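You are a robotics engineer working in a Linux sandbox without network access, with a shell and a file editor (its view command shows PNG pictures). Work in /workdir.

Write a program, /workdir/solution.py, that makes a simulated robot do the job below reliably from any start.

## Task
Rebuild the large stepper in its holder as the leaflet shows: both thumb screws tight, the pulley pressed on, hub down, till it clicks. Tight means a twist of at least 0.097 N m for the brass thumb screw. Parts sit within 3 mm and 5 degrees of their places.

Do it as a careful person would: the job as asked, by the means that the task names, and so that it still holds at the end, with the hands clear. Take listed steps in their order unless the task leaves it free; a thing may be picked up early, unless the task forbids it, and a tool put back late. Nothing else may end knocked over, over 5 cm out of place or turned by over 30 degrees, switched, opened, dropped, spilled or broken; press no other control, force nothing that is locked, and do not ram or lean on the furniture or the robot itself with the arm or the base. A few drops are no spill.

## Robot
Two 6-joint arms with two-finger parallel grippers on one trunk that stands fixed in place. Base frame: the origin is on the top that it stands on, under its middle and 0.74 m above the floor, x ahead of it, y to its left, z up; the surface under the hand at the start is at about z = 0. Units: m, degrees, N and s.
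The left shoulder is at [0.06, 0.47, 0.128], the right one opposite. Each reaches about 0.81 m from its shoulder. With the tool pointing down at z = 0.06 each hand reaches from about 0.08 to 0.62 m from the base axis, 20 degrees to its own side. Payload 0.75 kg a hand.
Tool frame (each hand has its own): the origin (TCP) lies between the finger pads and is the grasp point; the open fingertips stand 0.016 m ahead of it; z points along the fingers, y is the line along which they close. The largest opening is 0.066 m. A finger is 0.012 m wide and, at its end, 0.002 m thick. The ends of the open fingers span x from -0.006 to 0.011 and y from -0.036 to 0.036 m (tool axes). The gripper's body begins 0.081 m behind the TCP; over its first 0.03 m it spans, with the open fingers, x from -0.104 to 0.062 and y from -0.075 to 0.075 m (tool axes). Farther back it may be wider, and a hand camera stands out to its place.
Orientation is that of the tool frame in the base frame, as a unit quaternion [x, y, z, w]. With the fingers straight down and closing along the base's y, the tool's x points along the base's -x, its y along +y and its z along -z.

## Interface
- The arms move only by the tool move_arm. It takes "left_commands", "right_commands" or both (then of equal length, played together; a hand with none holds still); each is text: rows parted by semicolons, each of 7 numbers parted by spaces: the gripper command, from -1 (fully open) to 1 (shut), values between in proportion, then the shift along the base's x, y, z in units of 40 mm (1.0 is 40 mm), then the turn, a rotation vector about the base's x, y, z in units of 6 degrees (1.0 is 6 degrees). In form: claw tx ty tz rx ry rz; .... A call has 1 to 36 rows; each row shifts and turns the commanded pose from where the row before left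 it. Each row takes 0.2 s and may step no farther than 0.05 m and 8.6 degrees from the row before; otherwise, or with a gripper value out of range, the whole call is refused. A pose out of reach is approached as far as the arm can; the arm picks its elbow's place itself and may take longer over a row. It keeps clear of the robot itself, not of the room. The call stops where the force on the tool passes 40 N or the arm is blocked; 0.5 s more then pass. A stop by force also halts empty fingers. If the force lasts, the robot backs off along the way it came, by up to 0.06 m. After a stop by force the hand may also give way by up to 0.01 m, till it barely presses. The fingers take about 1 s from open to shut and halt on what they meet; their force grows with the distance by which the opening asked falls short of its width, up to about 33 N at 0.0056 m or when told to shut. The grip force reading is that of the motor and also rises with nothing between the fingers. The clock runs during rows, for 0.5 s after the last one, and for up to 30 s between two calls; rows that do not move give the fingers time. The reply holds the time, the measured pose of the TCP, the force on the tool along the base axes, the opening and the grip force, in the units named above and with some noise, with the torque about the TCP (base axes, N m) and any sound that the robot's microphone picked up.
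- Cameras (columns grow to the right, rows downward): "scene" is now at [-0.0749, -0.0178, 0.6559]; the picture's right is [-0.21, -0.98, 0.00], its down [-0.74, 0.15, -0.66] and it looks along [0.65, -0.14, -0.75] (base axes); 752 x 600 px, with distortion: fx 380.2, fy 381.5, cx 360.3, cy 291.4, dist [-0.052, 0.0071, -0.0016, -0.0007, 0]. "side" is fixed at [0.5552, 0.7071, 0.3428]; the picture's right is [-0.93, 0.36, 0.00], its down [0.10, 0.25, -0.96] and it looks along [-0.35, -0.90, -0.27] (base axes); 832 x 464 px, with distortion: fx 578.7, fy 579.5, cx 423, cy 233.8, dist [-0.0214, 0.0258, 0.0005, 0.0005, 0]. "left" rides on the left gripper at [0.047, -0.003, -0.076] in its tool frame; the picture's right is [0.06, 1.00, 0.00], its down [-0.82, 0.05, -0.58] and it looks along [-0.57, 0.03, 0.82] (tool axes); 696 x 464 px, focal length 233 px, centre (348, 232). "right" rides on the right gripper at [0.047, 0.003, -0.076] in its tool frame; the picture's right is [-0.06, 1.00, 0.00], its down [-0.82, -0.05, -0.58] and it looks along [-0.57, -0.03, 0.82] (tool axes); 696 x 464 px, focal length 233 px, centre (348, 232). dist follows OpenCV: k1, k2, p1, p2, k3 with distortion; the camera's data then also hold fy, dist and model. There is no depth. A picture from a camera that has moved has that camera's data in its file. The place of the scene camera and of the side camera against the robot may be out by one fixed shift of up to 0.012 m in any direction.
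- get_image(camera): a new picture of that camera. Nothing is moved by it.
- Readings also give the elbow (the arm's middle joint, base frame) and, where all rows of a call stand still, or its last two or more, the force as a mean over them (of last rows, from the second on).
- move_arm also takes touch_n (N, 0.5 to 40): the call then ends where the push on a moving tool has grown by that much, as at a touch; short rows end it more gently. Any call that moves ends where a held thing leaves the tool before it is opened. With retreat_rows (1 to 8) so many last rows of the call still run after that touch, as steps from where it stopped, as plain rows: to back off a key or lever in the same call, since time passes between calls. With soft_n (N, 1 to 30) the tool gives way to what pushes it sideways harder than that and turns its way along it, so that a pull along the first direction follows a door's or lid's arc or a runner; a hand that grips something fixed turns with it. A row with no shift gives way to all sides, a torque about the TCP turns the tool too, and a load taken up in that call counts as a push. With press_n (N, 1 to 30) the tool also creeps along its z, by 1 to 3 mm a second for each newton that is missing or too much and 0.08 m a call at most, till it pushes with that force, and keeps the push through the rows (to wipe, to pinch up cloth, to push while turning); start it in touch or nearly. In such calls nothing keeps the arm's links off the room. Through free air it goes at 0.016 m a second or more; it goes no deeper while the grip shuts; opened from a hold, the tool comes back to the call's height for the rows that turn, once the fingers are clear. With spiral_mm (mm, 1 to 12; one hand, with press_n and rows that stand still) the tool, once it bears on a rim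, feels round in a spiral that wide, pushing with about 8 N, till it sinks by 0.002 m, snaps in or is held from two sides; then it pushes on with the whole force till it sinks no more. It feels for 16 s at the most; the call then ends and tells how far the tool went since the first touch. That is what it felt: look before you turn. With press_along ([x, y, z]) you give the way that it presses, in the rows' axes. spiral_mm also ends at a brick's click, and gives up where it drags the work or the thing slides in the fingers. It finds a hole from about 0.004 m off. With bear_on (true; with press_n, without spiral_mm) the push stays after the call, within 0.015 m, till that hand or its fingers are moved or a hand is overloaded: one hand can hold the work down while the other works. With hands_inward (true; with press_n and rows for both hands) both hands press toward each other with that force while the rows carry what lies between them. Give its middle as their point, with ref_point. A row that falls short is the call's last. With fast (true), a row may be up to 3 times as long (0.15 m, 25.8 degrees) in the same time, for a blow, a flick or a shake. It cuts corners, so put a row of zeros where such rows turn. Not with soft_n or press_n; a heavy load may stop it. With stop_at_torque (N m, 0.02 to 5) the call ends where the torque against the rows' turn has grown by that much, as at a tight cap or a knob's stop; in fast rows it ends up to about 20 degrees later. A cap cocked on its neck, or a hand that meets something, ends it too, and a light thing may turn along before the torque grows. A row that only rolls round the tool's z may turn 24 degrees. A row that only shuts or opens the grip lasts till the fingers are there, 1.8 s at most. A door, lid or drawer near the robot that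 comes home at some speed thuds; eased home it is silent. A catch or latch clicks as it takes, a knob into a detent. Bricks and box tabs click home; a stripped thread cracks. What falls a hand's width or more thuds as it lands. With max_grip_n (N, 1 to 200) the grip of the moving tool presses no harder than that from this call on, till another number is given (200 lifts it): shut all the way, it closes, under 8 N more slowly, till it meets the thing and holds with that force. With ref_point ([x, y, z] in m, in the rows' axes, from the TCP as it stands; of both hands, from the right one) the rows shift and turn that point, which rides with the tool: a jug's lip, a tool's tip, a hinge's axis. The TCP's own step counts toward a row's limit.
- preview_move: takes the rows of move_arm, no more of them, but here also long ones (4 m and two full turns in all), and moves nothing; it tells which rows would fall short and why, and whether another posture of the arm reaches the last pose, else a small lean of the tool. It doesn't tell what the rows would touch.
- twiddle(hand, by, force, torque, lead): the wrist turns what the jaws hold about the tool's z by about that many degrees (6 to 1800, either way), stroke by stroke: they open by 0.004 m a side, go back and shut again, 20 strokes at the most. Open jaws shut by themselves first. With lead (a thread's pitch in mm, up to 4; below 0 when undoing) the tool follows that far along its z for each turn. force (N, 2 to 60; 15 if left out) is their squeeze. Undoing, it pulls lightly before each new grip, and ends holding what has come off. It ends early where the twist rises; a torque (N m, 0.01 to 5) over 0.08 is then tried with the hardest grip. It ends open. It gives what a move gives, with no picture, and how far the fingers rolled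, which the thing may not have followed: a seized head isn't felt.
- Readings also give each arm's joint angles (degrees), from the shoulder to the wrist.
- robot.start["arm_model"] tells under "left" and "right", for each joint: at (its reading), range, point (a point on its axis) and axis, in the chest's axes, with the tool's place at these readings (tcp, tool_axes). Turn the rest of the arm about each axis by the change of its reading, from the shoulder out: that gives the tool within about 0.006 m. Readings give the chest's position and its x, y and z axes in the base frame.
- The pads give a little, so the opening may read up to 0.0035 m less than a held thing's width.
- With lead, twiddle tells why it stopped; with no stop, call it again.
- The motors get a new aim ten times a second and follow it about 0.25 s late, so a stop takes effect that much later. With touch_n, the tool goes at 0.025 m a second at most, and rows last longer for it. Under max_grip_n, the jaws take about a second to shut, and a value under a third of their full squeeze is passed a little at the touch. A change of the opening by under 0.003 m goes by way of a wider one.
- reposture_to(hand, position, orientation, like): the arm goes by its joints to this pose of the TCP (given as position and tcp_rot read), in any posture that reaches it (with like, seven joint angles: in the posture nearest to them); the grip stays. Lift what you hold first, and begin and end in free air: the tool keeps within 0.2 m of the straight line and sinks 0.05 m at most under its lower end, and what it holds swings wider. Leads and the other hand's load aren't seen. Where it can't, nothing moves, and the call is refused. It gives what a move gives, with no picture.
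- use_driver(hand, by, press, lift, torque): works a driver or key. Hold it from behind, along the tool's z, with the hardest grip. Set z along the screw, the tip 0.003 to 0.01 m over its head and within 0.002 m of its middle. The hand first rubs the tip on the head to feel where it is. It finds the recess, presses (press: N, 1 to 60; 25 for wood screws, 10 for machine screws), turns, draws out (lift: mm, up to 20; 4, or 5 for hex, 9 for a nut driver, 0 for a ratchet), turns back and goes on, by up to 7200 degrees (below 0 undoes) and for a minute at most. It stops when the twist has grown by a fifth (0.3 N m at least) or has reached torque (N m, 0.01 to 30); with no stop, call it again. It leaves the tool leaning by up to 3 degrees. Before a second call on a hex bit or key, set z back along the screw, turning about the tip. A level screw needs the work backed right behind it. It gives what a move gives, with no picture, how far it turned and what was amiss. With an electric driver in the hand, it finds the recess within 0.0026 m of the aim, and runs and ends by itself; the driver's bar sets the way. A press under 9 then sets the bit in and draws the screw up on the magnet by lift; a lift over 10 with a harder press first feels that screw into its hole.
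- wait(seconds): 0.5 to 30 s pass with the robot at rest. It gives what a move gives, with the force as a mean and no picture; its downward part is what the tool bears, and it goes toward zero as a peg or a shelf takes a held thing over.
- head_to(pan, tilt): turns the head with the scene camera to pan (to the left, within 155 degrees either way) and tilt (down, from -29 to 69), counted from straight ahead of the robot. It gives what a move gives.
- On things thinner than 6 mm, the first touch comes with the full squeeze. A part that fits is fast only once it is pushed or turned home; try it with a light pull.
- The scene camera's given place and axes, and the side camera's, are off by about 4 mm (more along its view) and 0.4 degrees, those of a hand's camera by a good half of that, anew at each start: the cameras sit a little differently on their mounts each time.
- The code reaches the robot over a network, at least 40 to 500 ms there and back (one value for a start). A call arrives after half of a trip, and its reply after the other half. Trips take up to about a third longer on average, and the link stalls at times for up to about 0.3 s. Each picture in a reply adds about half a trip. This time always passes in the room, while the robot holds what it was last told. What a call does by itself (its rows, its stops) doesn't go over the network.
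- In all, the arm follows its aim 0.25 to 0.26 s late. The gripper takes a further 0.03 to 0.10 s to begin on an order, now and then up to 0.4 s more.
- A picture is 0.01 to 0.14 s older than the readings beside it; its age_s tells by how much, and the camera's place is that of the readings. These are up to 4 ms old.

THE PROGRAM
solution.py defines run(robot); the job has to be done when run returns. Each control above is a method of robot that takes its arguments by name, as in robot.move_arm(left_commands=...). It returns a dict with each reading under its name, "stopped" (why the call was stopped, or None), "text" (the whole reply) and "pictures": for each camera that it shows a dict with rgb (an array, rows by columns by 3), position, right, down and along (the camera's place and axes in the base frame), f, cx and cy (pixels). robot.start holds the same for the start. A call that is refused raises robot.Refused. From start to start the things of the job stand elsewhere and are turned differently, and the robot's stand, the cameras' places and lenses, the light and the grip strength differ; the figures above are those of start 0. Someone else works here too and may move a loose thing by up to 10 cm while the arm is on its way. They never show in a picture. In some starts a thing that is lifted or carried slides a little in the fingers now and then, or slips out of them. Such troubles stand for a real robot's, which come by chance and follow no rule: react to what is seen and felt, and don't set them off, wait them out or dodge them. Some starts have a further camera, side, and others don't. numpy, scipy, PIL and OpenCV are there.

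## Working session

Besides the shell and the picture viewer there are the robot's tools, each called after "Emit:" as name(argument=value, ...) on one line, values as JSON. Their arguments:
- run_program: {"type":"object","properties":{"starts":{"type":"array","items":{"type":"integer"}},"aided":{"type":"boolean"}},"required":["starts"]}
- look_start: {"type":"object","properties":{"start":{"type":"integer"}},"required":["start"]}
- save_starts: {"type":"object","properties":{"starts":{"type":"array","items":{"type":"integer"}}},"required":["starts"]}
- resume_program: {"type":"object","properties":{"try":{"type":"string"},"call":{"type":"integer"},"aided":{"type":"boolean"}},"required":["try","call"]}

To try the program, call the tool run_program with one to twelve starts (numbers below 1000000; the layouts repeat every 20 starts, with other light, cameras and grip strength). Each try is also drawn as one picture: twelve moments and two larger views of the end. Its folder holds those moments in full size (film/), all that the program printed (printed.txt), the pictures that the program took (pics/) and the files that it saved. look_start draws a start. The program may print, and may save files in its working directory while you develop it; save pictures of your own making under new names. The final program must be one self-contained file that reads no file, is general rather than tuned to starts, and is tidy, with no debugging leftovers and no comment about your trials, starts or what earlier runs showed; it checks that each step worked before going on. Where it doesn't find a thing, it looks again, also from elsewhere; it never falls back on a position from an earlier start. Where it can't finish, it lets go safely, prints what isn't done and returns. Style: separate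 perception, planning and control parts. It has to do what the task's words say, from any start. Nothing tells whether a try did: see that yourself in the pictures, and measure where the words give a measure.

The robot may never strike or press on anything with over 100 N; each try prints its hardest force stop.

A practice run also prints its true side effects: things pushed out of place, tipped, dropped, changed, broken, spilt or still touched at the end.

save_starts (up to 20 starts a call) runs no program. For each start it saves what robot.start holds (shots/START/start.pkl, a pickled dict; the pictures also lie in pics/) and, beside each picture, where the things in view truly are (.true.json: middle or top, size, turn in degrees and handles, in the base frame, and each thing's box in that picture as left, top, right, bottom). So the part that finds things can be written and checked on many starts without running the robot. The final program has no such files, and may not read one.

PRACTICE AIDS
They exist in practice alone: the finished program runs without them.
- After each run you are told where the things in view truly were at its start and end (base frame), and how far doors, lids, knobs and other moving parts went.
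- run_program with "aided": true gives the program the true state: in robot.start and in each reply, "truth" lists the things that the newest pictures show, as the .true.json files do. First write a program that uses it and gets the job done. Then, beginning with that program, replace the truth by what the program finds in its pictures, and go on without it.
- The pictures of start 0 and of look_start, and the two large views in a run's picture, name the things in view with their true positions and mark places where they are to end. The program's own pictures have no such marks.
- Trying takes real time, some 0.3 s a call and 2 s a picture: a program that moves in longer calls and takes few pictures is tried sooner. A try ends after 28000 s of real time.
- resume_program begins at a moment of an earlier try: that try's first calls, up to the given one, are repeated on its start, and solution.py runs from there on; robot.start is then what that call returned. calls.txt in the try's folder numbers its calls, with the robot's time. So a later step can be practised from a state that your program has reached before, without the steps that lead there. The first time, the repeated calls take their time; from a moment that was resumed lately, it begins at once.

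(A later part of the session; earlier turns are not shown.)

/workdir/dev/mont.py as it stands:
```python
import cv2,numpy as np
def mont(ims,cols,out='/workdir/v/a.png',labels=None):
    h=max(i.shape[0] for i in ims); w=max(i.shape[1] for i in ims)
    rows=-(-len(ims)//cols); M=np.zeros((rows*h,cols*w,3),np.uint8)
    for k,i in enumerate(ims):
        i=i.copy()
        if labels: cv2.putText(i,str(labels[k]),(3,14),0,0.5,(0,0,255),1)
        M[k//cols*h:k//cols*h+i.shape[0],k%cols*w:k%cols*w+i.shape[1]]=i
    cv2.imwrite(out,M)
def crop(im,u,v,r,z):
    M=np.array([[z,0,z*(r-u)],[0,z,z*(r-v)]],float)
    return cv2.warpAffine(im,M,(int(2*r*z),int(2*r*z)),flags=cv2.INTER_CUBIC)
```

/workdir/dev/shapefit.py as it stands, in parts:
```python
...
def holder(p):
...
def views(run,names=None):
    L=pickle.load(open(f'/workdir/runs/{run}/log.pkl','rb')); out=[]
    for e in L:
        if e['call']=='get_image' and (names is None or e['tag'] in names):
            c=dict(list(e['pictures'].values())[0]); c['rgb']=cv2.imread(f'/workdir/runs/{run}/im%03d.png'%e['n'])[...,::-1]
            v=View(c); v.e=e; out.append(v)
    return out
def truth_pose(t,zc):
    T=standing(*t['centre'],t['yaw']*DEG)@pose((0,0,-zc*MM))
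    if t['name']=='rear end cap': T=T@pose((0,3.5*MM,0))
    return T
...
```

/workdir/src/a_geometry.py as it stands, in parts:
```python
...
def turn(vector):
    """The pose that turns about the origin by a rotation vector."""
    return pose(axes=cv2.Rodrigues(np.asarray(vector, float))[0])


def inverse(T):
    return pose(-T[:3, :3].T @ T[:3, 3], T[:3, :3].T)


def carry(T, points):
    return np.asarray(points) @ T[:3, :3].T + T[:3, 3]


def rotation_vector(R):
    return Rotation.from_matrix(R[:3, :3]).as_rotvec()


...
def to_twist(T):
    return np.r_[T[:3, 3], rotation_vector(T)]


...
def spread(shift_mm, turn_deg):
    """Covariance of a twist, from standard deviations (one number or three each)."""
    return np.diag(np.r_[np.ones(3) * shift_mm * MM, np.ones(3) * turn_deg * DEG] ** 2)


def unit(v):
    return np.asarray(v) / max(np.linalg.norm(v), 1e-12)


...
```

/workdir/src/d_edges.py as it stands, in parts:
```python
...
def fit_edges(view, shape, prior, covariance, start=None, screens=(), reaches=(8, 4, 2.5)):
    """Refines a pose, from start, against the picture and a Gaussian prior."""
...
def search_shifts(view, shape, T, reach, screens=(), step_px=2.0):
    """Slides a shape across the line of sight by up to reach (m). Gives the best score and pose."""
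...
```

View /workdir/v/a.png

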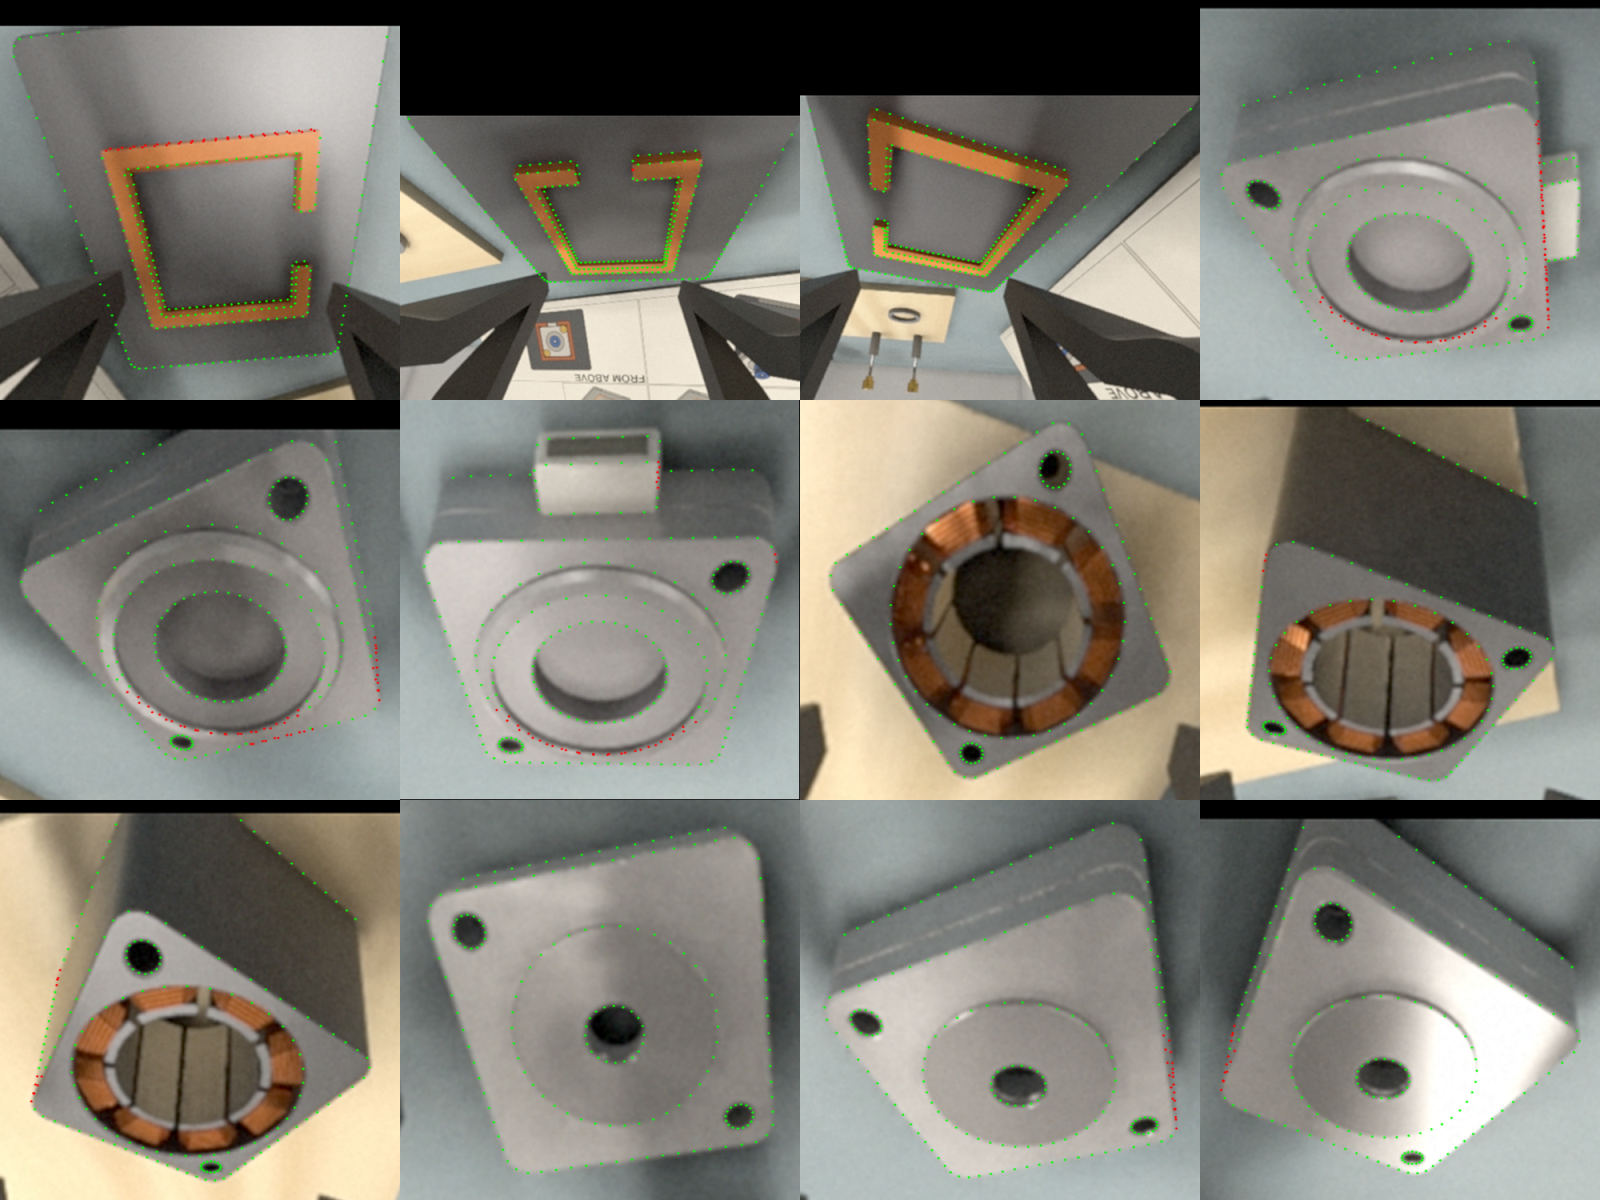

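```bash
cd /workdir; cat > src/c_kinematics.py <<'EOF'


# =============================================================================
# Kinematics. Joints: base, shoulder, elbow, forearm roll, wrist pitch, wrist roll.
# =============================================================================
class Linkage:
    """One arm's links, taken from the robot's own model. Both arms count their turns alike."""

    def __init__(self, model, chest):
        points = np.array(model["point"])
        self.shoulder = points[1] + chest
        upper, fore = points[3] - points[1], points[5] - points[3]
        self.upper, self.fore = np.linalg.norm(upper), np.linalg.norm(fore)
        self.hand = np.linalg.norm(np.array(model["tcp"]) - points[5])
        outward = unit(fore * [1, 1, 0])
        self.crank = np.arctan2(upper @ outward, upper[2]) - model["at"][1] * DEG
        self.limits = np.array(model["range"])[[0, 1, 3, 4, 5, 6]] * DEG

    def frames(self, q):
        """The tool's pose, each joint's axis and a point on each."""
        base = turn(Z * q[0])[:3, :3]
        lean = q[1] + self.crank
        elbow = self.shoulder + base @ np.array([np.sin(lean), 0, np.cos(lean)]) * self.upper
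        fore = base @ (turn(Y * (q[1] + q[2])) @ turn(Z * q[3]))[:3, :3]
        wrist = elbow + fore[:, 2] * self.fore
        tool = fore @ (turn(Y * q[4]) @ turn(Z * q[5]))[:3, :3]
        axes = np.array([Z, base[:, 1], base[:, 1], fore[:, 2], fore[:, 1], tool[:, 2]])
        points = np.array([self.shoulder, self.shoulder, elbow, wrist, wrist, wrist])
        return pose(wrist + tool[:, 2] * self.hand, tool), axes, points

    def forward(self, q):
        return self.frames(q)[0]

    def jacobian(self, q):
        """The tool's twist, in its own frame, for a turn of each joint."""
        T, axes, points = self.frames(q)
        return np.hstack([np.cross(axes, T[:3, 3] - points) @ T[:3, :3], axes @ T[:3, :3]]).T

    def solve(self, T):
        """Joint angles for a pose with the elbow up and the wrist bent down. Out of reach: the arm stretched."""
        x, y, z = T[:3, 3] - T[:3, 2] * self.hand - self.shoulder
        heading, out = np.arctan2(y, x), np.hypot(x, y)
        cosine = (out ** 2 + z ** 2 - self.upper ** 2 - self.fore ** 2) / (2 * self.upper * self.fore)
        bend = np.arccos(np.clip(cosine, -1, 1))
        lean = np.arctan2(out, z) - np.arctan2(self.fore * np.sin(bend), self.upper + self.fore * np.cos(bend))
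        W = (turn(Z * heading) @ turn(Y * (lean + bend)))[:3, :3].T @ T[:3, :3]
        return np.array([heading, lean - self.crank, bend + self.crank, np.arctan2(W[1, 2], W[0, 2]),
                         np.arccos(np.clip(W[2, 2], -1, 1)), np.arctan2(W[2, 1], -W[2, 0])])
EOF
cat > dev/base.py <<'EOF'
import pickle, time
for f in ('a_geometry','b_shapes','c_kinematics','d_edges'): exec(open(f'/workdir/src/{f}.py').read())
np.set_printoptions(precision=2,suppress=True,linewidth=200)
def down(p,yaw=0,tilt=0): return pose(p)@turn(Z*yaw*DEG)@turn(Y*(180-tilt)*DEG)
def readpose(r,h): return pose(r[h+'_position'],Rotation.from_quat(r[h+'_tcp_rot']).as_matrix())
class Dev:
    def __init__(s,robot):
        s.robot=robot; s.log=[]; s.last=robot.start; st=robot.start
        s.k={h:Linkage(st['arm_model'][h],np.array([0,0,0.128])) for h in('left','right')}
        s.cmd={h:s.pose(h) for h in s.k}; s.grip={h:-1 for h in s.k}; s.truth={}
        s.note('start',{},st)
    def note(s,name,kw,r,tag=None):
        for t in r.get('truth') or []: s.truth[t['name']]=t
        e=dict(r); e['pictures']={c:{k:v for k,v in p.items() if k!='rgb'} for c,p in r['pictures'].items()}
        e['call']=name; e['kw']=kw; e['tag']=tag; e['n']=len(s.log); e['cmd']=dict(s.cmd)
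        if name=='get_image':
            for c,p in r['pictures'].items(): cv2.imwrite('im%03d.png'%e['n'],p['rgb'][...,::-1])
        s.log.append(e)
        if 't' in r: s.last=r
    def call(s,name,tag=None,**kw):
        r=getattr(s.robot,name)(**kw); s.note(name,kw,r,tag); return r
    def pose(s,h): return readpose(s.last,h)
    def q(s,h): return s.k[h].solve(s.pose(h))
    def rows(s,h,poses,step=0.04,ang=8):
        rows=[]; A=s.cmd[h]
        for B in poses:
            d=B[:3,3]-A[:3,3]; w=rotation_vector(B@inverse(A))/DEG
            n=int(max(1,np.ceil(np.linalg.norm(d)/step),np.ceil(np.linalg.norm(w)/ang)))
            rows+=["%.3f %.6f %.6f %.6f %.6f %.6f %.6f"%(s.grip[h],*(d/n/0.04),*(w/n/6))]*n; A=B
        s.cmd[h]=A
        return rows
    def go(s,h,*poses,tag=None,step=0.04,still=0,**kw):
        rows=s.rows(h,poses,step)+["%.3f 0 0 0 0 0 0"%s.grip[h]]*still
        while rows:
            r=s.call('move_arm',tag,**{h+'_commands':';'.join(rows[:36])},**kw); rows=rows[36:]
        if r['stopped']: print('STOP',r['stopped']); s.cmd[h]=s.pose(h)
        return r
    def goj(s,h,*poses,**kw):
        k=s.k[h]; q0=k.solve(s.cmd[h]); P=[]
        for T in poses:
            q1=k.solve(T); n=int(np.ceil(max(np.abs(q1-q0)/DEG/[4,4,6,7,7,7])))
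            P+=[k.forward(q0+(q1-q0)*(i+1)/n) for i in range(n)]; q0=q1
        return s.go(h,*P,step=0.049,**kw)
    def pic(s,c,tag=None): return s.call('get_image',tag,camera=c)
    def save(s): pickle.dump(s.log,open('log.pkl','wb'))
EOF
cat > solution.py <<'EOF'
import sys; sys.path.insert(0,'/workdir/dev')
from base import *
def run(robot):
    d=Dev(robot); H='motor holder'
    try:
        c=np.array(d.truth[H]['centre']); c[2]=0
        d.goj('right',down([0.3,-0.35,0.22],20))
        rng=np.random.default_rng(len(str(c[0])))
        for h,sg in (('left',-1),('right',1)):
            n=0
            while n<16:
                yaw=sg*50+rng.uniform(-110,110); tilt=rng.uniform(-10,40); z=rng.uniform(.12,.24)
                T=down([0,0,0],yaw,tilt)@turn(X*rng.uniform(-20,20)*DEG)
                ray=T[:3,:3]@unit([-0.3+rng.uniform(-.15,.15),rng.uniform(-.5,.5),1]); cam=T[:3,:3]@[.047,0,-.076]
                T[:3,3]=c+ray*(z+cam[2])/ray[2]-cam
                q=d.k[h].solve(T)/DEG
                if not(q[2]>30 and q[1]>-10 and 25<q[4]<120 and abs(q[5])<165 and abs(q[3])<60) or carry(T,[-.104,0,-.08])[0]>.53 or T[0,3]>.46: continue
                n+=1; d.goj(h,T); d.pic(h,H)
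            if h=='left':
                T=down(c+[0,0,.11],-30); d.goj(h,T); d.pic(h,H); q=d.k[h].solve(T)
                for j in range(6):
                    st=[.3,.4,.5,.5,.5,.5][j]
                    for a in (1,2,3,4,3,2,1,0,-1,-2,-3,-4,-3,-2,-1,0):
                        d.go(h,d.k[h].forward(q+np.eye(6)[j]*a*st*DEG),tag=('ramp',j,a))
                        if a%2==0: d.pic(h,H)
                d.goj(h,down([0.3,0.3,0.22],-20))
    finally: d.save()
EOF
```

```text
(no output)
```

Emit:
run_program(starts=[13,10], aided=true)

```text
start 13: the program ran to its end; ended at 279 s after 212 calls; force stops 0; side effects: none; picture: runs/004_start13/film.png
truly, at the start (base frame, m): motor holder middle [0.308, 0.058, 0.009], turned -175.0 degrees; rear end cap middle [0.379, 0.172, 0.018], turned -105.0 degrees; wound stator middle [0.43, 0.308, 0.027], turned -6.0 degrees; toothed rotor middle [0.492, 0.213, 0.043], turned -121.0 degrees; front end cap middle [0.394, -0.274, 0.01], turned -42.0 degrees; brass thumb screw middle [0.42, -0.182, 0.049], turned -90.0 degrees; brass thumb screw middle [0.36, -0.182, 0.049], turned -90.0 degrees; blue belt pulley middle [0.141, 0.083, 0.009], turned 26.0 degrees; large stepper parts board middle [0.337, 0.225, 0.005], turned -92.0 degrees; large stepper parts board middle [0.355, -0.13, 0.022], turned -90.0 degrees; large stepper leaflet middle [0.63, 0.05, 0.133], turned -90.0 degrees
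truly, at the end (base frame, m): motor holder middle [0.308, 0.058, 0.009], turned -175.0 degrees; rear end cap middle [0.379, 0.172, 0.018], turned -105.0 degrees; wound stator middle [0.43, 0.308, 0.027], turned -6.0 degrees; toothed rotor middle [0.492, 0.213, 0.043], turned -121.0 degrees; front end cap middle [0.394, -0.274, 0.01], turned -42.0 degrees; brass thumb screw middle [0.42, -0.182, 0.049], turned -90.0 degrees; brass thumb screw middle [0.36, -0.182, 0.049], turned -90.0 degrees; blue belt pulley middle [0.141, 0.083, 0.009], turned 26.0 degrees; large stepper parts board middle [0.355, -0.13, 0.022], turned -90.0 degrees; large stepper parts board middle [0.337, 0.225, 0.005], turned -92.0 degrees; orange t-shirt middle [0.353, 0.593, 0.048], its own corners (two of the hem, then the upper outer ends) [[0.447, 0.601, 0.008], [0.342, 0.573, 0.006], [0.433, 0.722, 0.016], [0.422, 0.533, 0.005]], the middle of its top edge [0.242, 0.625, 0.009], 12% lying open; large stepper leaflet middle [0.63, 0.05, 0.133], turned -90.0 degrees; white laundry basket middle [0.455, 0.615, 0.043], turned -90.0 degrees; green t-shirt middle [0.561, 0.621, 0.05], its own corners (two of the hem, then the upper outer ends) [[0.463, 0.664, 0.006], [0.495, 0.646, 0.005], [0.464, 0.581, 0.034], [0.465, 0.596, 0.008]], the middle of its top edge [0.62, 0.6, 0.082], 13% lying open

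start 10: the program ran to its end; ended at 200 s after 212 calls; force stops 0; side effects: none; picture: runs/004_start10/film.png
truly, at the start (base frame, m): motor holder middle [0.269, 0.03, 0.009], turned 2.0 degrees; rear end cap middle [0.199, 0.195, 0.009], turned -149.0 degrees; wound stator middle [0.433, 0.326, 0.029], turned 154.0 degrees; toothed rotor middle [0.179, -0.156, 0.016], turned -90.0 degrees; front end cap middle [0.468, 0.064, 0.01], turned 84.0 degrees; brass thumb screw middle [0.42, -0.183, 0.049], turned -87.0 degrees; brass thumb screw middle [0.36, -0.187, 0.049], turned -87.0 degrees; blue belt pulley middle [0.383, -0.278, 0.009], turned -173.0 degrees; large stepper parts board middle [0.353, -0.135, 0.022], turned -87.0 degrees; large stepper parts board middle [0.351, 0.256, 0.005], turned -78.0 degrees; large stepper leaflet middle [0.627, 0.049, 0.133], turned -88.0 degrees
truly, at the end (base frame, m): motor holder middle [0.269, 0.03, 0.009], turned 2.0 degrees; rear end cap middle [0.199, 0.195, 0.009], turned -149.0 degrees; wound stator middle [0.433, 0.326, 0.029], turned 154.0 degrees; toothed rotor middle [0.179, -0.156, 0.016], turned -90.0 degrees; front end cap middle [0.468, 0.064, 0.01], turned 84.0 degrees; brass thumb screw middle [0.42, -0.183, 0.049], turned -87.0 degrees; brass thumb screw middle [0.36, -0.187, 0.049], turned -87.0 degrees; blue belt pulley middle [0.383, -0.278, 0.009], turned -173.0 degrees; large stepper parts board middle [0.353, -0.135, 0.022], turned -87.0 degrees; large stepper parts board middle [0.351, 0.256, 0.005], turned -78.0 degrees; large stepper leaflet middle [0.627, 0.049, 0.133], turned -88.0 degrees; orange t-shirt middle [0.353, 0.593, 0.048], its own corners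 (two of the hem, then the upper outer ends) [[0.447, 0.601, 0.008], [0.342, 0.573, 0.006], [0.433, 0.722, 0.016], [0.422, 0.533, 0.005]], the middle of its top edge [0.242, 0.625, 0.009], 12% lying open; white laundry basket middle [0.455, 0.615, 0.043], turned -90.0 degrees
```

```bash
cd /workdir; ls -l --time-style=full-iso runs/*/solution.py runs/*/log.pkl
```

```text
-rw-r--r-- 1 agent agent 125840 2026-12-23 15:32:45.389808645 +0000 runs/002_start0/log.pkl
-rw-r--r-- 1 agent agent   2437 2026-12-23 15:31:56.211122023 +0000 runs/002_start0/solution.py
-rw-r--r-- 1 agent agent 245429 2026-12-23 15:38:24.510571345 +0000 runs/003_start17/log.pkl
-rw-r--r-- 1 agent agent   1587 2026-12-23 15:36:12.635421714 +0000 runs/003_start17/solution.py
-rw-r--r-- 1 agent agent 732623 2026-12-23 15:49:45.304358331 +0000 runs/004_start10/log.pkl
-rw-r--r-- 1 agent agent   1403 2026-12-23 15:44:57.973085214 +0000 runs/004_start10/solution.py
-rw-r--r-- 1 agent agent 741430 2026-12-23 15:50:45.888355610 +0000 runs/004_start13/log.pkl
-rw-r--r-- 1 agent agent   1403 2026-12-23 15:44:59.856894752 +0000 runs/004_start13/solution.py
```

```bash
cd /workdir; cat > dev/ramp.py <<'EOF'
from base import *
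for run in ('004_start13','004_start10'):
    L=pickle.load(open(f'/workdir/runs/{run}/log.pkl','rb')); k=Linkage(L[0]['arm_model']['left'],np.array([0,0,.128]))
    R=[e for e in L if isinstance(e['tag'],tuple)]
    q0=k.solve(R[-1]['cmd']['left'])/DEG; print(run,q0, k.upper,k.fore,k.hand,k.crank/DEG)
    Q=np.array([k.solve(readpose(e,'left'))/DEG-q0 for e in R]); C=np.array([k.solve(e['cmd']['left'])/DEG-q0 for e in R])
    for j in range(6):
        sl=slice(16*j,16*j+16); print('j',j,'cmd ',C[sl,j]); print('    read',Q[sl,j],' others range',np.ptp(Q[sl],axis=0))
    for h in ('left','right'):
        k=Linkage(L[0]['arm_model'][h],np.array([0,0,.128])); prev=None; E=[];S=[]
        for e in L:
            if e['call']=='move_arm' and h+'_commands' in e['kw'] and e['tag'] is None:
                qc=k.solve(e['cmd'][h])/DEG; qr=k.solve(readpose(e,h))/DEG
                if prev is not None: E.append(qr-qc); S.append(qc-prev)
                prev=qc
        E=np.array(E);S=np.array(S)
        for j in range(6): print(h,j,'up',np.sort(E[S[:,j]>3,j]),'down',np.sort(E[S[:,j]<-3,j]))
EOF
cd dev; python3 ramp.py
```

```text
004_start13 [-58.95  26.47  75.13  -0.    78.4  -28.95] 0.30591451420290605 0.2999574969891568 0.19974668958458358 11.222230819488907
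j 0 cmd  [ 0.3  0.6  0.9  1.2  0.9  0.6  0.3  0.  -0.3 -0.6 -0.9 -1.2 -0.9 -0.6 -0.3  0. ]
    read [ 0.67  0.65  0.88  0.91  0.98  1.01  1.    0.72  0.41  0.02 -0.16 -0.52 -0.53 -0.53 -0.34  0.1 ]  others range [1.54 0.34 0.29 0.51 0.27 0.57]
j 1 cmd  [ 0.4  0.8  1.2  1.6  1.2  0.8  0.4  0.  -0.4 -0.8 -1.2 -1.6 -1.2 -0.8 -0.4  0. ]
    read [ 0.29  0.31  0.28  0.8   0.87  0.88  0.85  0.81  0.23  0.14 -0.26 -0.75 -0.79 -0.82 -0.76 -0.48]  others range [0.09 1.7  0.42 0.21 0.59 0.31]
j 2 cmd  [ 0.5  1.   1.5  2.   1.5  1.   0.5  0.  -0.5 -1.  -1.5 -2.  -1.5 -1.  -0.5  0. ]
    read [ 0.65  1.14  1.91  2.45  2.49  2.    1.3   0.77  0.17 -0.47 -0.47 -1.15 -1.   -0.81 -0.2   0.34]  others range [0.12 0.24 3.64 0.39 0.78 0.23]
j 3 cmd  [ 0.5  1.   1.5  2.   1.5  1.   0.5  0.  -0.5 -1.  -1.5 -2.  -1.5 -1.  -0.5  0. ]
    read [-0.17  0.25  0.75  1.24  1.32  0.5   0.17 -0.66 -0.66 -1.41 -1.89 -2.56 -2.32 -1.9  -1.57 -0.41]  others range [0.07 0.15 0.45 3.89 0.66 0.31]
j 4 cmd  [ 0.5  1.   1.5  2.   1.5  1.   0.5  0.  -0.5 -1.  -1.5 -2.  -1.5 -1.  -0.5  0. ]
    read [ 0.05  0.49  1.16  1.55  1.56  1.07  0.86 -0.06 -0.46 -0.76 -1.18 -1.96 -1.87 -1.88 -0.98 -0.3 ]  others range [0.09 0.17 0.61 0.39 3.52 0.15]
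j 5 cmd  [ 0.5  1.   1.5  2.   1.5  1.   0.5  0.  -0.5 -1.  -1.5 -2.  -1.5 -1.  -0.5  0. ]
    read [ 0.48  1.05  1.37  2.22  2.22  1.88  1.25  0.38  0.26 -0.16 -1.   -1.22 -1.48 -0.59 -0.5  -0.27]  others range [0.09 0.12 0.32 0.24 0.36 3.7 ]
left 0 up [0.1  0.11 0.11 0.23 0.24 0.35 0.62] down [-0.19 -0.19  0.06  0.19  0.27  0.43  0.56  0.69  1.16]
left 1 up [-0.53 -0.44 -0.41 -0.02  1.78  1.84  1.98  2.09] down [-0.15  0.5   0.54  0.64  1.05  1.35  1.42  1.49]
left 2 up [-1.37 -1.27 -0.97 -0.88 -0.66 -0.56 -0.49 -0.14  0.29] down [-3.42 -3.   -2.96 -2.68 -0.29  0.25  0.98]
left 3 up [-1.78 -0.95 -0.27 -0.03  0.43  0.48  0.52  0.73] down [-1.09 -0.87 -0.84 -0.79 -0.41 -0.03  0.1 ]
left 4 up [-0.39  0.28  0.4   1.5   1.89  3.19  3.27  3.45] down [-0.18  0.05  0.05  0.16  0.25  1.97]
left 5 up [-1.02 -0.54 -0.09 -0.08 -0.05  0.53  1.13] down [-0.15  0.11  0.41  0.44  0.45  0.49  0.6   0.6   0.81  0.85]
right 0 up [-0.7  -0.58 -0.51 -0.49 -0.45 -0.13 -0.09 -0.07  0.27  0.46] down [-0.46 -0.25 -0.21 -0.15 -0.08 -0.05]
right 1 up [-1.93 -0.53 -0.45 -0.39 -0.37  0.15  0.39  0.84  1.61] down [0.94 1.25 1.44 1.74 1.97 2.09]
right 2 up [-2.1  -1.7  -1.67 -1.6  -0.92  0.06] down [-2.38 -0.95 -0.76 -0.6   1.09  1.12  1.31  1.31  1.49  4.07]
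right 3 up [-1.25  0.12  0.29  0.86  0.86  1.23  1.63] down [-1.1   0.32  0.47  0.64  0.94  1.38  1.49  1.67  1.75]
right 4 up [-1.82 -0.55 -0.31  1.54  1.83  2.39  3.35] down [0.07 0.58 0.64 0.98 1.63 2.57 2.59 3.06 3.07]
right 5 up [-2.2  -1.54 -1.34 -1.03 -0.59 -0.16  0.3 ] down [-0.82 -0.37 -0.29 -0.06  0.2   0.5   0.65  0.84  0.94]
004_start10 [-64.59  27.75  73.02   0.    79.23 -34.59] 0.3059049525587973 0.2999758823638994 0.19974078201509074 11.226798477863069
j 0 cmd  [ 0.3  0.6  0.9  1.2  0.9  0.6  0.3  0.  -0.3 -0.6 -0.9 -1.2 -0.9 -0.6 -0.3  0. ]
    read [ 0.06  0.3   0.65  0.88  0.89  0.88  0.74  0.26  0.06 -0.35 -0.61 -0.97 -0.99 -0.88 -0.52 -0.1 ]  others range [1.87 0.16 0.24 0.46 0.57 0.27]
j 1 cmd  [ 0.4  0.8  1.2  1.6  1.2  0.8  0.4  0.  -0.4 -0.8 -1.2 -1.6 -1.2 -0.8 -0.4  0. ]
    read [-0.36  0.22  0.68  0.89  1.    0.98  1.01  0.93  0.75  0.24 -0.31 -0.44 -0.73 -0.78 -0.75 -0.67]  others range [0.13 1.79 0.3  0.16 0.72 0.24]
j 2 cmd  [ 0.5  1.   1.5  2.   1.5  1.   0.5  0.  -0.5 -1.  -1.5 -2.  -1.5 -1.  -0.5  0. ]
    read [ 1.05  1.56  1.91  2.71  2.74  2.52  1.85  1.34  0.76 -0.08  0.   -0.41 -0.61 -0.47 -0.04  0.68]  others range [0.12 0.33 3.36 0.36 0.65 0.16]
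j 3 cmd  [ 0.5  1.   1.5  2.   1.5  1.   0.5  0.  -0.5 -1.  -1.5 -2.  -1.5 -1.  -0.5  0. ]
    read [-0.1   0.39  0.98  1.47  1.14  0.99  0.27 -0.01 -0.33 -1.   -1.48 -1.99 -2.09 -1.45 -0.94 -0.36]  others range [0.08 0.17 0.28 3.56 0.67 0.26]
j 4 cmd  [ 0.5  1.   1.5  2.   1.5  1.   0.5  0.  -0.5 -1.  -1.5 -2.  -1.5 -1.  -0.5  0. ]
    read [-0.22  0.48  1.18  1.13  1.08  1.02  0.15 -0.05 -0.57 -1.39 -1.8  -2.59 -2.48 -1.85 -0.97 -0.71]  others range [0.05 0.12 0.25 0.3  3.77 0.14]
j 5 cmd  [ 0.5  1.   1.5  2.   1.5  1.   0.5  0.  -0.5 -1.  -1.5 -2.  -1.5 -1.  -0.5  0. ]
    read [ 0.25  0.95  1.06  1.73  1.87  1.58  1.2   0.46 -0.12 -0.33 -1.02 -1.63 -1.62 -1.33 -0.42 -0.42]  others range [0.1  0.16 0.23 0.5  0.6  3.5 ]
left 0 up [-0.15  0.    0.08  0.14  0.24  0.24  0.38] down [-0.28 -0.17 -0.08 -0.05 -0.03  0.12  0.15  0.3   0.79]
left 1 up [-0.65 -0.57 -0.56 -0.46  0.04  1.07  1.9 ] down [0.23 0.34 0.53 0.67 0.72 1.02 1.09]
left 2 up [-1.96 -0.91 -0.59 -0.35 -0.22 -0.2   0.25  0.55  0.58] down [-2.51 -1.68  0.19  0.29  1.36  1.38  1.42]
left 3 up [-1.38 -0.98 -0.2   0.08  0.43  0.54  0.63  0.94] down [-0.88 -0.6  -0.56 -0.48  0.05  0.11  0.2   0.44]
left 4 up [-0.77 -0.3  -0.16  0.3   0.85  1.98  2.25  3.08] down [-0.72 -0.54 -0.38 -0.16 -0.06  0.06  1.26]
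left 5 up [-1.03 -0.95 -0.55 -0.47 -0.05  0.2   0.68] down [-0.24 -0.09  0.28  0.43  0.46  0.49  0.51  0.66  0.82  1.18]
right 0 up [-0.68 -0.67 -0.59 -0.58  0.07  0.24  0.31] down [-0.51 -0.45 -0.43 -0.26 -0.18 -0.1   1.04]
right 1 up [-1.23 -0.81 -0.72 -0.18 -0.18 -0.13  0.28  0.86  1.44] down [0.62 0.96 1.48 1.52 1.52 1.91]
right 2 up [-2.52 -1.95 -1.85 -1.66 -0.79 -0.71  0.39] down [-2.52 -1.37 -0.23 -0.15  0.18  0.56  1.57  2.07  2.33]
right 3 up [-1.86  0.13  0.69  0.76  1.8 ] down [-0.64 -0.11  0.1   0.99  1.05  1.3   1.47  1.84  1.89]
right 4 up [-1.23 -0.61  0.18  0.61  1.47  2.93  3.84] down [-0.36  1.24  1.74  2.69  3.21  3.54]
right 5 up [-1.86 -1.65 -0.67 -0.63 -0.39 -0.26 -0.23 -0.2   1.14] down [-1.31 -0.53 -0.34 -0.14  0.61  0.9 ]
```

```bash
cd /workdir/dev; cat > ramp2.py <<'EOF'
from base import *
for run in ('004_start13',):
    L=pickle.load(open(f'/workdir/runs/{run}/log.pkl','rb')); k=Linkage(L[0]['arm_model']['left'],np.array([0,0,.128]))
    R=[e for e in L if isinstance(e['tag'],tuple)]
    q0=k.solve(R[-1]['cmd']['left'])/DEG
    Q=np.array([np.array(e['left_joint angles'])[[0,1,3,4,5,6]]*[-1,1,1,-1,1,-1]-np.round(q0,1) for e in R])
    for j in range(6):
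        print('j',j,' | '.join(' '.join('%.0f'%(10*x) for x in Q[16*i:16*i+16,j]) for i in range(6)))
    print('pos-fk',np.array([(k.forward((q+np.round(q0,1))*DEG)[:3,3]-e['left_position'])*1e3 for q,e in zip(Q,R)]).std(0))
    # drift between move reply and picture
    M=None;D=[]
    for a,b in zip(L,L[1:]):
        if b['call']=='get_image' and 'left' in b['pictures']:
            c=b['pictures']['left']; C=pose(c['position'],Rotation.from_matrix(np.array([c['right'],c['down'],c['along']]).T).as_matrix())
            m=inverse(readpose(a,'left'))@C; D.append(to_twist(m)/np.r_[[MM]*3,[DEG]*3])
    D=np.array(D); print(D[:16].mean(0),D[:16].std(0),D[17:].mean(0),D[17:].std(0))
    print([round(b['t']-a['t'],1) for a,b in zip(R,R[1:])][:10])
    print(np.array([e['left_contact_force'] for e in R[16:48]]).T)
EOF
python3 ramp2.py
cat > err.py <<'EOF'
from shapefit import *
exec(open('/workdir/src/c_kinematics.py').read())
S=holder(dict(c=5,h=12,H=17,o=36.2,i=29.3,t=30.3,g=11.1)); out={}
for run in ('004_start13','004_start10'):
    L=pickle.load(open(f'/workdir/runs/{run}/log.pkl','rb')); out[run]=[]
    for v in views(run):
        t=[t for t in L[0]['truth'] if t['name']=='motor holder'][0]; W=truth_pose(t,8.5); T0=inverse(v.place)@W
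        sc,T1=max((search_shifts(v,S,T0@turn(Z*a*DEG),0.03) for a in(-4,0,4)),key=lambda x:x[0])
        f=fit_edges(v,S,T0,spread(15,5),T1,reaches=(10,8,4,2.5))
        out[run].append(dict(h=list(v.e['pictures'])[0],cam=v.place,T=f.T,info=f.information,sup=f.support,W=W,prev=L[v.e['n']-1],model=L[0]['arm_model']))
pickle.dump(out,open('err.pkl','wb'))
EOF
python3 err.py; python3 -c "
from base import *
o=pickle.load(open('err.pkl','rb'))
for run,l in o.items():
  for i,m in enumerate(l):
    if 17<i<65 and (i%3 or run[-1]=='0'): continue
    if run[-1]=='0' and i%2: continue
    h=m['h']; A=readpose(m['prev'],h); true=m['W']@inverse(m['T'])@inverse(m['cam'])@A
    print(h[0],'%.2f'%m['sup'],np.round(m['prev'][h+'_joint angles']).astype(int)[[0,1,3,4,5,6]],np.round((true[:3,3]-A[:3,3])*1e3,1),np.round(rotation_vector(true@inverse(A))/DEG,1))
"
```

```text
j 0 7 7 9 10 10 10 10 8 5 1 -2 -5 -5 -5 -3 2 | 2 2 2 2 2 2 2 2 3 3 3 3 3 3 3 3 | 3 3 3 3 3 3 3 3 3 3 3 3 3 3 4 4 | 4 4 4 4 4 4 4 4 4 4 4 4 4 4 4 4 | 4 4 4 4 4 4 4 4 4 4 4 4 4 4 4 4 | 4 4 4 4 4 4 4 4 4 4 4 4 4 4 4 4
j 1 6 6 6 6 5 5 5 4 4 4 4 4 3 3 3 3 | 3 3 3 8 8 8 8 8 2 1 -3 -7 -8 -8 -8 -5 | -5 -5 -4 -4 -4 -4 -4 -4 -3 -3 -3 -3 -3 -3 -3 -3 | -3 -3 -3 -3 -3 -3 -3 -3 -3 -3 -3 -3 -3 -3 -3 -3 | -3 -3 -3 -3 -3 -2 -2 -2 -2 -2 -2 -2 -2 -2 -2 -2 | -2 -2 -2 -2 -2 -2 -2 -2 -2 -2 -2 -2 -2 -2 -2 -2
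j 2 4 4 5 5 5 5 6 6 5 5 5 5 6 6 6 7 | 9 9 9 9 8 8 7 7 7 7 7 7 6 7 6 6 | 6 11 20 24 24 19 12 8 2 -3 -6 -12 -10 -9 -2 3 | 3 4 4 4 4 4 4 4 5 6 6 6 6 5 5 5 | 5 5 5 5 5 4 4 4 4 4 4 4 4 8 9 8 | 8 8 8 7 7 7 7 7 7 7 7 6 6 6 6 6
j 3 -6 -7 -7 -4 -6 -6 -6 -6 -6 -6 -7 -7 -7 -7 -7 -7 | -7 -6 -6 -5 -5 -5 -5 -5 -6 -6 -6 -7 -7 -6 -5 -5 | -6 -6 -6 -5 -5 -5 -5 -5 -5 -5 -7 -4 -4 -4 -6 -6 | -2 3 7 12 13 5 1 -6 -7 -14 -19 -26 -24 -20 -15 -5 | -5 -5 -5 -5 -5 -7 -7 -7 -7 -7 -7 -4 -4 -5 -6 -7 | -7 -5 -5 -5 -5 -5 -6 -4 -7 -6 -4 -7 -4 -6 -5 -5
j 4 -2 -3 -2 -2 -2 -3 -2 0 -2 0 -3 -3 -3 -2 -3 -3 | -5 -4 -4 -2 -1 0 -2 1 -2 0 1 0 -3 -1 -3 1 | -1 2 -3 -3 0 -1 1 0 2 2 1 2 -4 -3 -2 -2 | -2 -2 0 0 -1 0 -1 -1 -2 -4 2 -1 -1 -1 -1 0 | 1 7 12 17 17 12 8 1 -3 -7 -11 -19 -17 -17 -11 -2 | -3 1 0 -1 -2 -2 -2 -1 -1 1 -1 -1 -1 -1 1 0
j 5 7 7 7 4 4 4 4 4 3 3 4 4 4 5 6 6 | 6 6 6 5 5 5 5 5 5 5 5 5 5 5 5 5 | 5 5 5 5 5 5 5 5 5 5 6 6 6 6 6 6 | 6 6 6 6 6 6 6 6 6 4 4 4 4 4 4 4 | 4 4 4 4 4 4 4 4 4 4 4 4 4 4 4 4 | 6 12 16 23 23 20 14 4 4 -1 -9 -11 -14 -5 -4 -2
pos-fk [0.23 0.21 0.32]
[ 46.89  -2.83 -75.36 -28.09 -26.53  83.64] [0.29 0.24 0.24 0.15 0.1  0.17] [ 46.9   -2.65 -75.47 -28.06 -26.47  83.68] [0.27 0.21 0.22 0.07 0.12 0.06]
[1.1, 1.6, 1.0, 1.5, 1.1, 1.7, 1.0, 1.8, 1.1, 1.8]
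[[ 1.3 -1.8 -1.8 -3.6 -1.4 -1.6  3.6  1.3  4.4  1.8  2.2  1.9  3.1  0.5 -1.7 -5.2  1.4 -1.1  2.4  2.1 -4.2 -5.  -4.5 -3.8 -6.  -3.9 -4.3 -4.   3.6  1.9  2.7  3.2]
 [-3.9  1.4  2.4  4.8  0.6  1.8 -4.7 -0.5 -7.  -2.6 -3.3 -3.8 -4.8 -0.9  1.2  7.9 -3.4  1.  -5.5 -3.9  5.7  7.3  6.6  8.   8.2  6.9  6.3  7.4 -5.  -3.9 -4.8 -4.3]
 [-0.1 -0.7  0.8 -1.  -0.5 -1.7 -0.4 -3.6 -1.9 -2.4 -2.5 -1.9  0.1 -0.3  0.1 -1.2  1.9  0.1  1.7  2.  -0.7 -1.5 -0.9 -1.6 -2.5 -0.8 -1.8 -2.4  1.5  1.5  2.   3.1]]
l 0.65 [ 96  40  44 -27 115 107] [ -2.7 -10.6   6.4] [ 1.  -2.2 -3.6]
l 0.75 [ 51  27  62  -3 103  39] [ 1.5 -4.2  3.1] [ 2.1 -3.  -4.7]
l 0.78 [55 23 68  6 97 51] [-1.3 -4.5 -0.1] [ 1.6 -4.2 -4.9]
l 0.61 [66 26 70 -5 75 83] [-2.  -7.6  0.8] [ 2.2 -4.5 -5. ]
l 0.68 [ 45  33  44   7 102 -61] [ 3.2 -3.5 -0.1] [ 1.5 -3.2 -3.9]
l 0.64 [ 74  13  90 -10  66  66] [-1.4 -5.   2.3] [ 0.8 -4.4 -5.7]
l 0.75 [ 40   2 100  32  72 -48] [-1.3  1.8 -6.4] [ 1.  -5.  -4.5]
l 0.79 [60  6 87  5 74 78] [-1.8 -2.3  0.3] [ 1.2 -5.2 -5.1]
l 0.65 [ 43  45  37  17  99 -83] [ 0.7 -2.5 -4.5] [ 0.8 -3.4 -3.5]
l 0.61 [ 68  39  46  -2 115  98] [-0.7 -9.9 -2.6] [ 2.3 -2.7 -4.2]
l 0.61 [ 70   4 105  -8  65 -39] [-1.4 -4.7  2.5] [ 1.  -4.3 -5.9]
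l 0.67 [ 63  10  89  11  77 -23] [-1.9 -1.1 -2.5] [ 0.1 -5.  -5. ]
l 0.64 [71 24 64  3 85 46] [-1.7 -5.9 -1.8] [ 1.  -4.7 -4.7]
l 0.64 [107  -3 115 -34  87 120] [-1.4 -8.9  8.7] [ 0.6 -2.  -6. ]
l 0.80 [  53   23   60    6   87 -102] [ 3.2 -5.3  3.2] [ 1.8 -3.7 -4.3]
l 0.82 [ 55  30  51   0 101 -91] [ 1.3 -8.2  3.8] [ 2.4 -3.6 -4.4]
l 0.74 [58 27 75  0 78 28] [-0.2 -3.6  0.5] [ 1.1 -3.8 -5.8]
l 0.75 [58 27 76  1 78 28] [-0.4 -3.2  0.4] [ 0.9 -3.9 -5.8]
l 0.75 [58 27 76  0 78 29] [-0.2 -3.6  0.5] [ 1.1 -3.9 -5.8]
l 0.76 [59 27 76  1 78 29] [-0.2 -3.6  0.7] [ 1.1 -4.  -5.8]
l 0.77 [59 27 76  1 78 28] [-0.1 -3.9  0.7] [ 1.2 -4.  -5.7]
l 0.73 [59 27 76  0 78 28] [-0.1 -3.5  0.5] [ 1.1 -3.9 -5.8]
l 0.76 [59 26 76  1 78 28] [-0.5 -3.5  0.9] [ 1.1 -4.1 -5.7]
l 0.76 [59 26 76  1 79 28] [-0.4 -3.9  0.6] [ 1.3 -4.  -5.7]
l 0.76 [59 26 76  0 78 28] [ 0.  -3.5  0.6] [ 1.3 -4.  -5.7]
l 0.76 [59 26 74  0 78 28] [-0.2 -3.8  0.6] [ 1.2 -4.  -5.6]
l 0.74 [59 26 76 -1 78 28] [ 0.1 -3.8  1.1] [ 1.2 -3.9 -5.7]
l 0.76 [59 26 76  1 78 29] [-0.1 -3.7  0.5] [ 1.2 -3.9 -5.7]
l 0.77 [59 26 76  0 78 29] [-0.3 -3.9  0.6] [ 1.2 -4.  -5.7]
l 0.76 [59 26 76  1 80 29] [ 0.2 -3.4  0.5] [ 1.1 -3.8 -5.7]
l 0.75 [59 26 76  0 76 29] [-0.6 -3.8  0.7] [ 1.1 -4.1 -5.7]
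l 0.73 [59 26 76  0 78 28] [-0.2 -3.6  0.7] [ 1.2 -4.  -5.7]
l 0.77 [59 26 76  0 78 29] [-0.  -3.7  0.8] [ 1.3 -3.9 -5.7]
l 0.75 [59 26 76  1 78 30] [-0.1 -3.5  0.6] [ 1.2 -3.9 -5.7]
r 0.78 [ 72  22  77   2  76 131] [ 3.7 -4.7  2.2] [-1.4 -0.7  1. ]
r 0.73 [ 92  45  38 -28  89  65] [ 8.2 -0.6  4.7] [-1.4 -0.9 -0.1]
r 0.83 [ 47  20  79  31  74 -68] [-0.5 -2.8 -3. ] [-0.8 -0.2  1.8]
r 0.73 [ 52  40  44  13 103 -79] [ 1.  -4.4  2.3] [-1.5 -0.3  0.9]
r 0.82 [ 63  19  80  -6  68 -78] [ 2.9 -3.8  1.1] [-1.6 -0.4  0.8]
r 0.70 [ 80  32  65 -18  82 -36] [ 3.9 -3.8  3.5] [-1.  -0.9  0.7]
r 0.73 [ 58  11  97  17  45 -20] [-0.8 -1.  -2.1] [-1.2 -1.   1.4]
r 0.78 [ 89  20  62 -19 100 -27] [ 5.3 -5.1  5.8] [-1.  -0.7  0.3]
r 0.77 [ 46   7  95  22  69 -76] [-0.  -2.1 -2.1] [-1.3 -0.2  1.7]
r 0.75 [71  7 94 -7 57 57] [ 5.6 -3.9  0.7] [-1.2 -0.7  0.9]
r 0.64 [65 19 88 11 46  1] [ 1.5 -1.5  0.3] [-1.3 -0.8  1.5]
r 0.79 [ 76  36  46 -10  98 119] [ 3.8 -4.8  2. ] [-1.3 -1.2  0.3]
r 0.71 [ 62   5 102  11  57 -78] [-2.  -2.1 -1.2] [-1.6 -1.1  1.2]
r 0.74 [ 85  36  42 -15  94  49] [ 6.5 -2.9  3.2] [-1.1 -0.9  0.1]
r 0.74 [ 45   6  85  22  84 -41] [-21.7  37.6  26.2] [-12.4  -4.3  -0.6]
r 0.74 [ 67  37  48  -4  99 -73] [ 4.2 -5.3  3.4] [-1.1  0.3  0.8]
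l 0.78 [ 46  48  37  17 110 -18] [-3.7 -0.2  5.2] [-4.1  2.4  0.6]
l 0.79 [61 24 68  6 96 57] [-2.3 -1.9  3.5] [-3.1  3.1  0.5]
l 0.76 [ 51  31  48   6 100 -56] [-5.3  1.5  4.7] [-3.2  2.4 -0.2]
l 0.80 [ 80  17  86 -11  69  72] [-4.5 -1.9 -0.2] [-1.2  2.7  1.1]
l 0.80 [67  8 86  3 73 85] [-4.8 -2.4  2.8] [-2.1  1.9  0.5]
l 0.61 [ 74  43  37   0 119 104] [-1.9 -3.1 -1.2] [-0.9  3.1 -0. ]
l 0.61 [ 69  12  87  10  76 -17] [-10.6  -1.3   3.6] [-2.6  2.2  1.1]
l 0.62 [76 28 59  2 86 51] [-6.3 -2.3  0.9] [-2.   2.4  0. ]
l 0.81 [65 27 74  0 79 35] [-4.6 -3.1  1.9] [-2.3  2.6  1. ]
r 0.71 [ 76  15  86   1  72 136] [-3.   1.8  4.1] [ 1.  -0.4 -1. ]
r 0.72 [ 97  37  52 -29  85  71] [-5.2  2.9  4.2] [ 1.2  0.3 -0.3]
r 0.68 [ 53  27  65  13  94 -80] [2.3 0.5 4.2] [ 0.7  0.3 -1.3]
r 0.68 [ 83  24  77 -18  79 -31] [-5.1 -0.5  3.1] [ 2.1 -0.3 -0.4]
r 0.78 [ 85  37  42 -15 104  48] [-4.8  3.   3.1] [ 1.2 -0.6 -0.6]
r 0.67 [ 78  44  40 -18  96 106] [-4.1  6.3  4.2] [ 0.4 -0.6 -0.8]
r 0.60 [ 61  33  56  18 100 -22] [3.5 1.  4.9] [ 0.6  1.2 -0.9]
r 0.65 [ 45  34  49  13 106  -6] [1.  1.2 6.2] [ 0.5 -0.7 -1.2]
```

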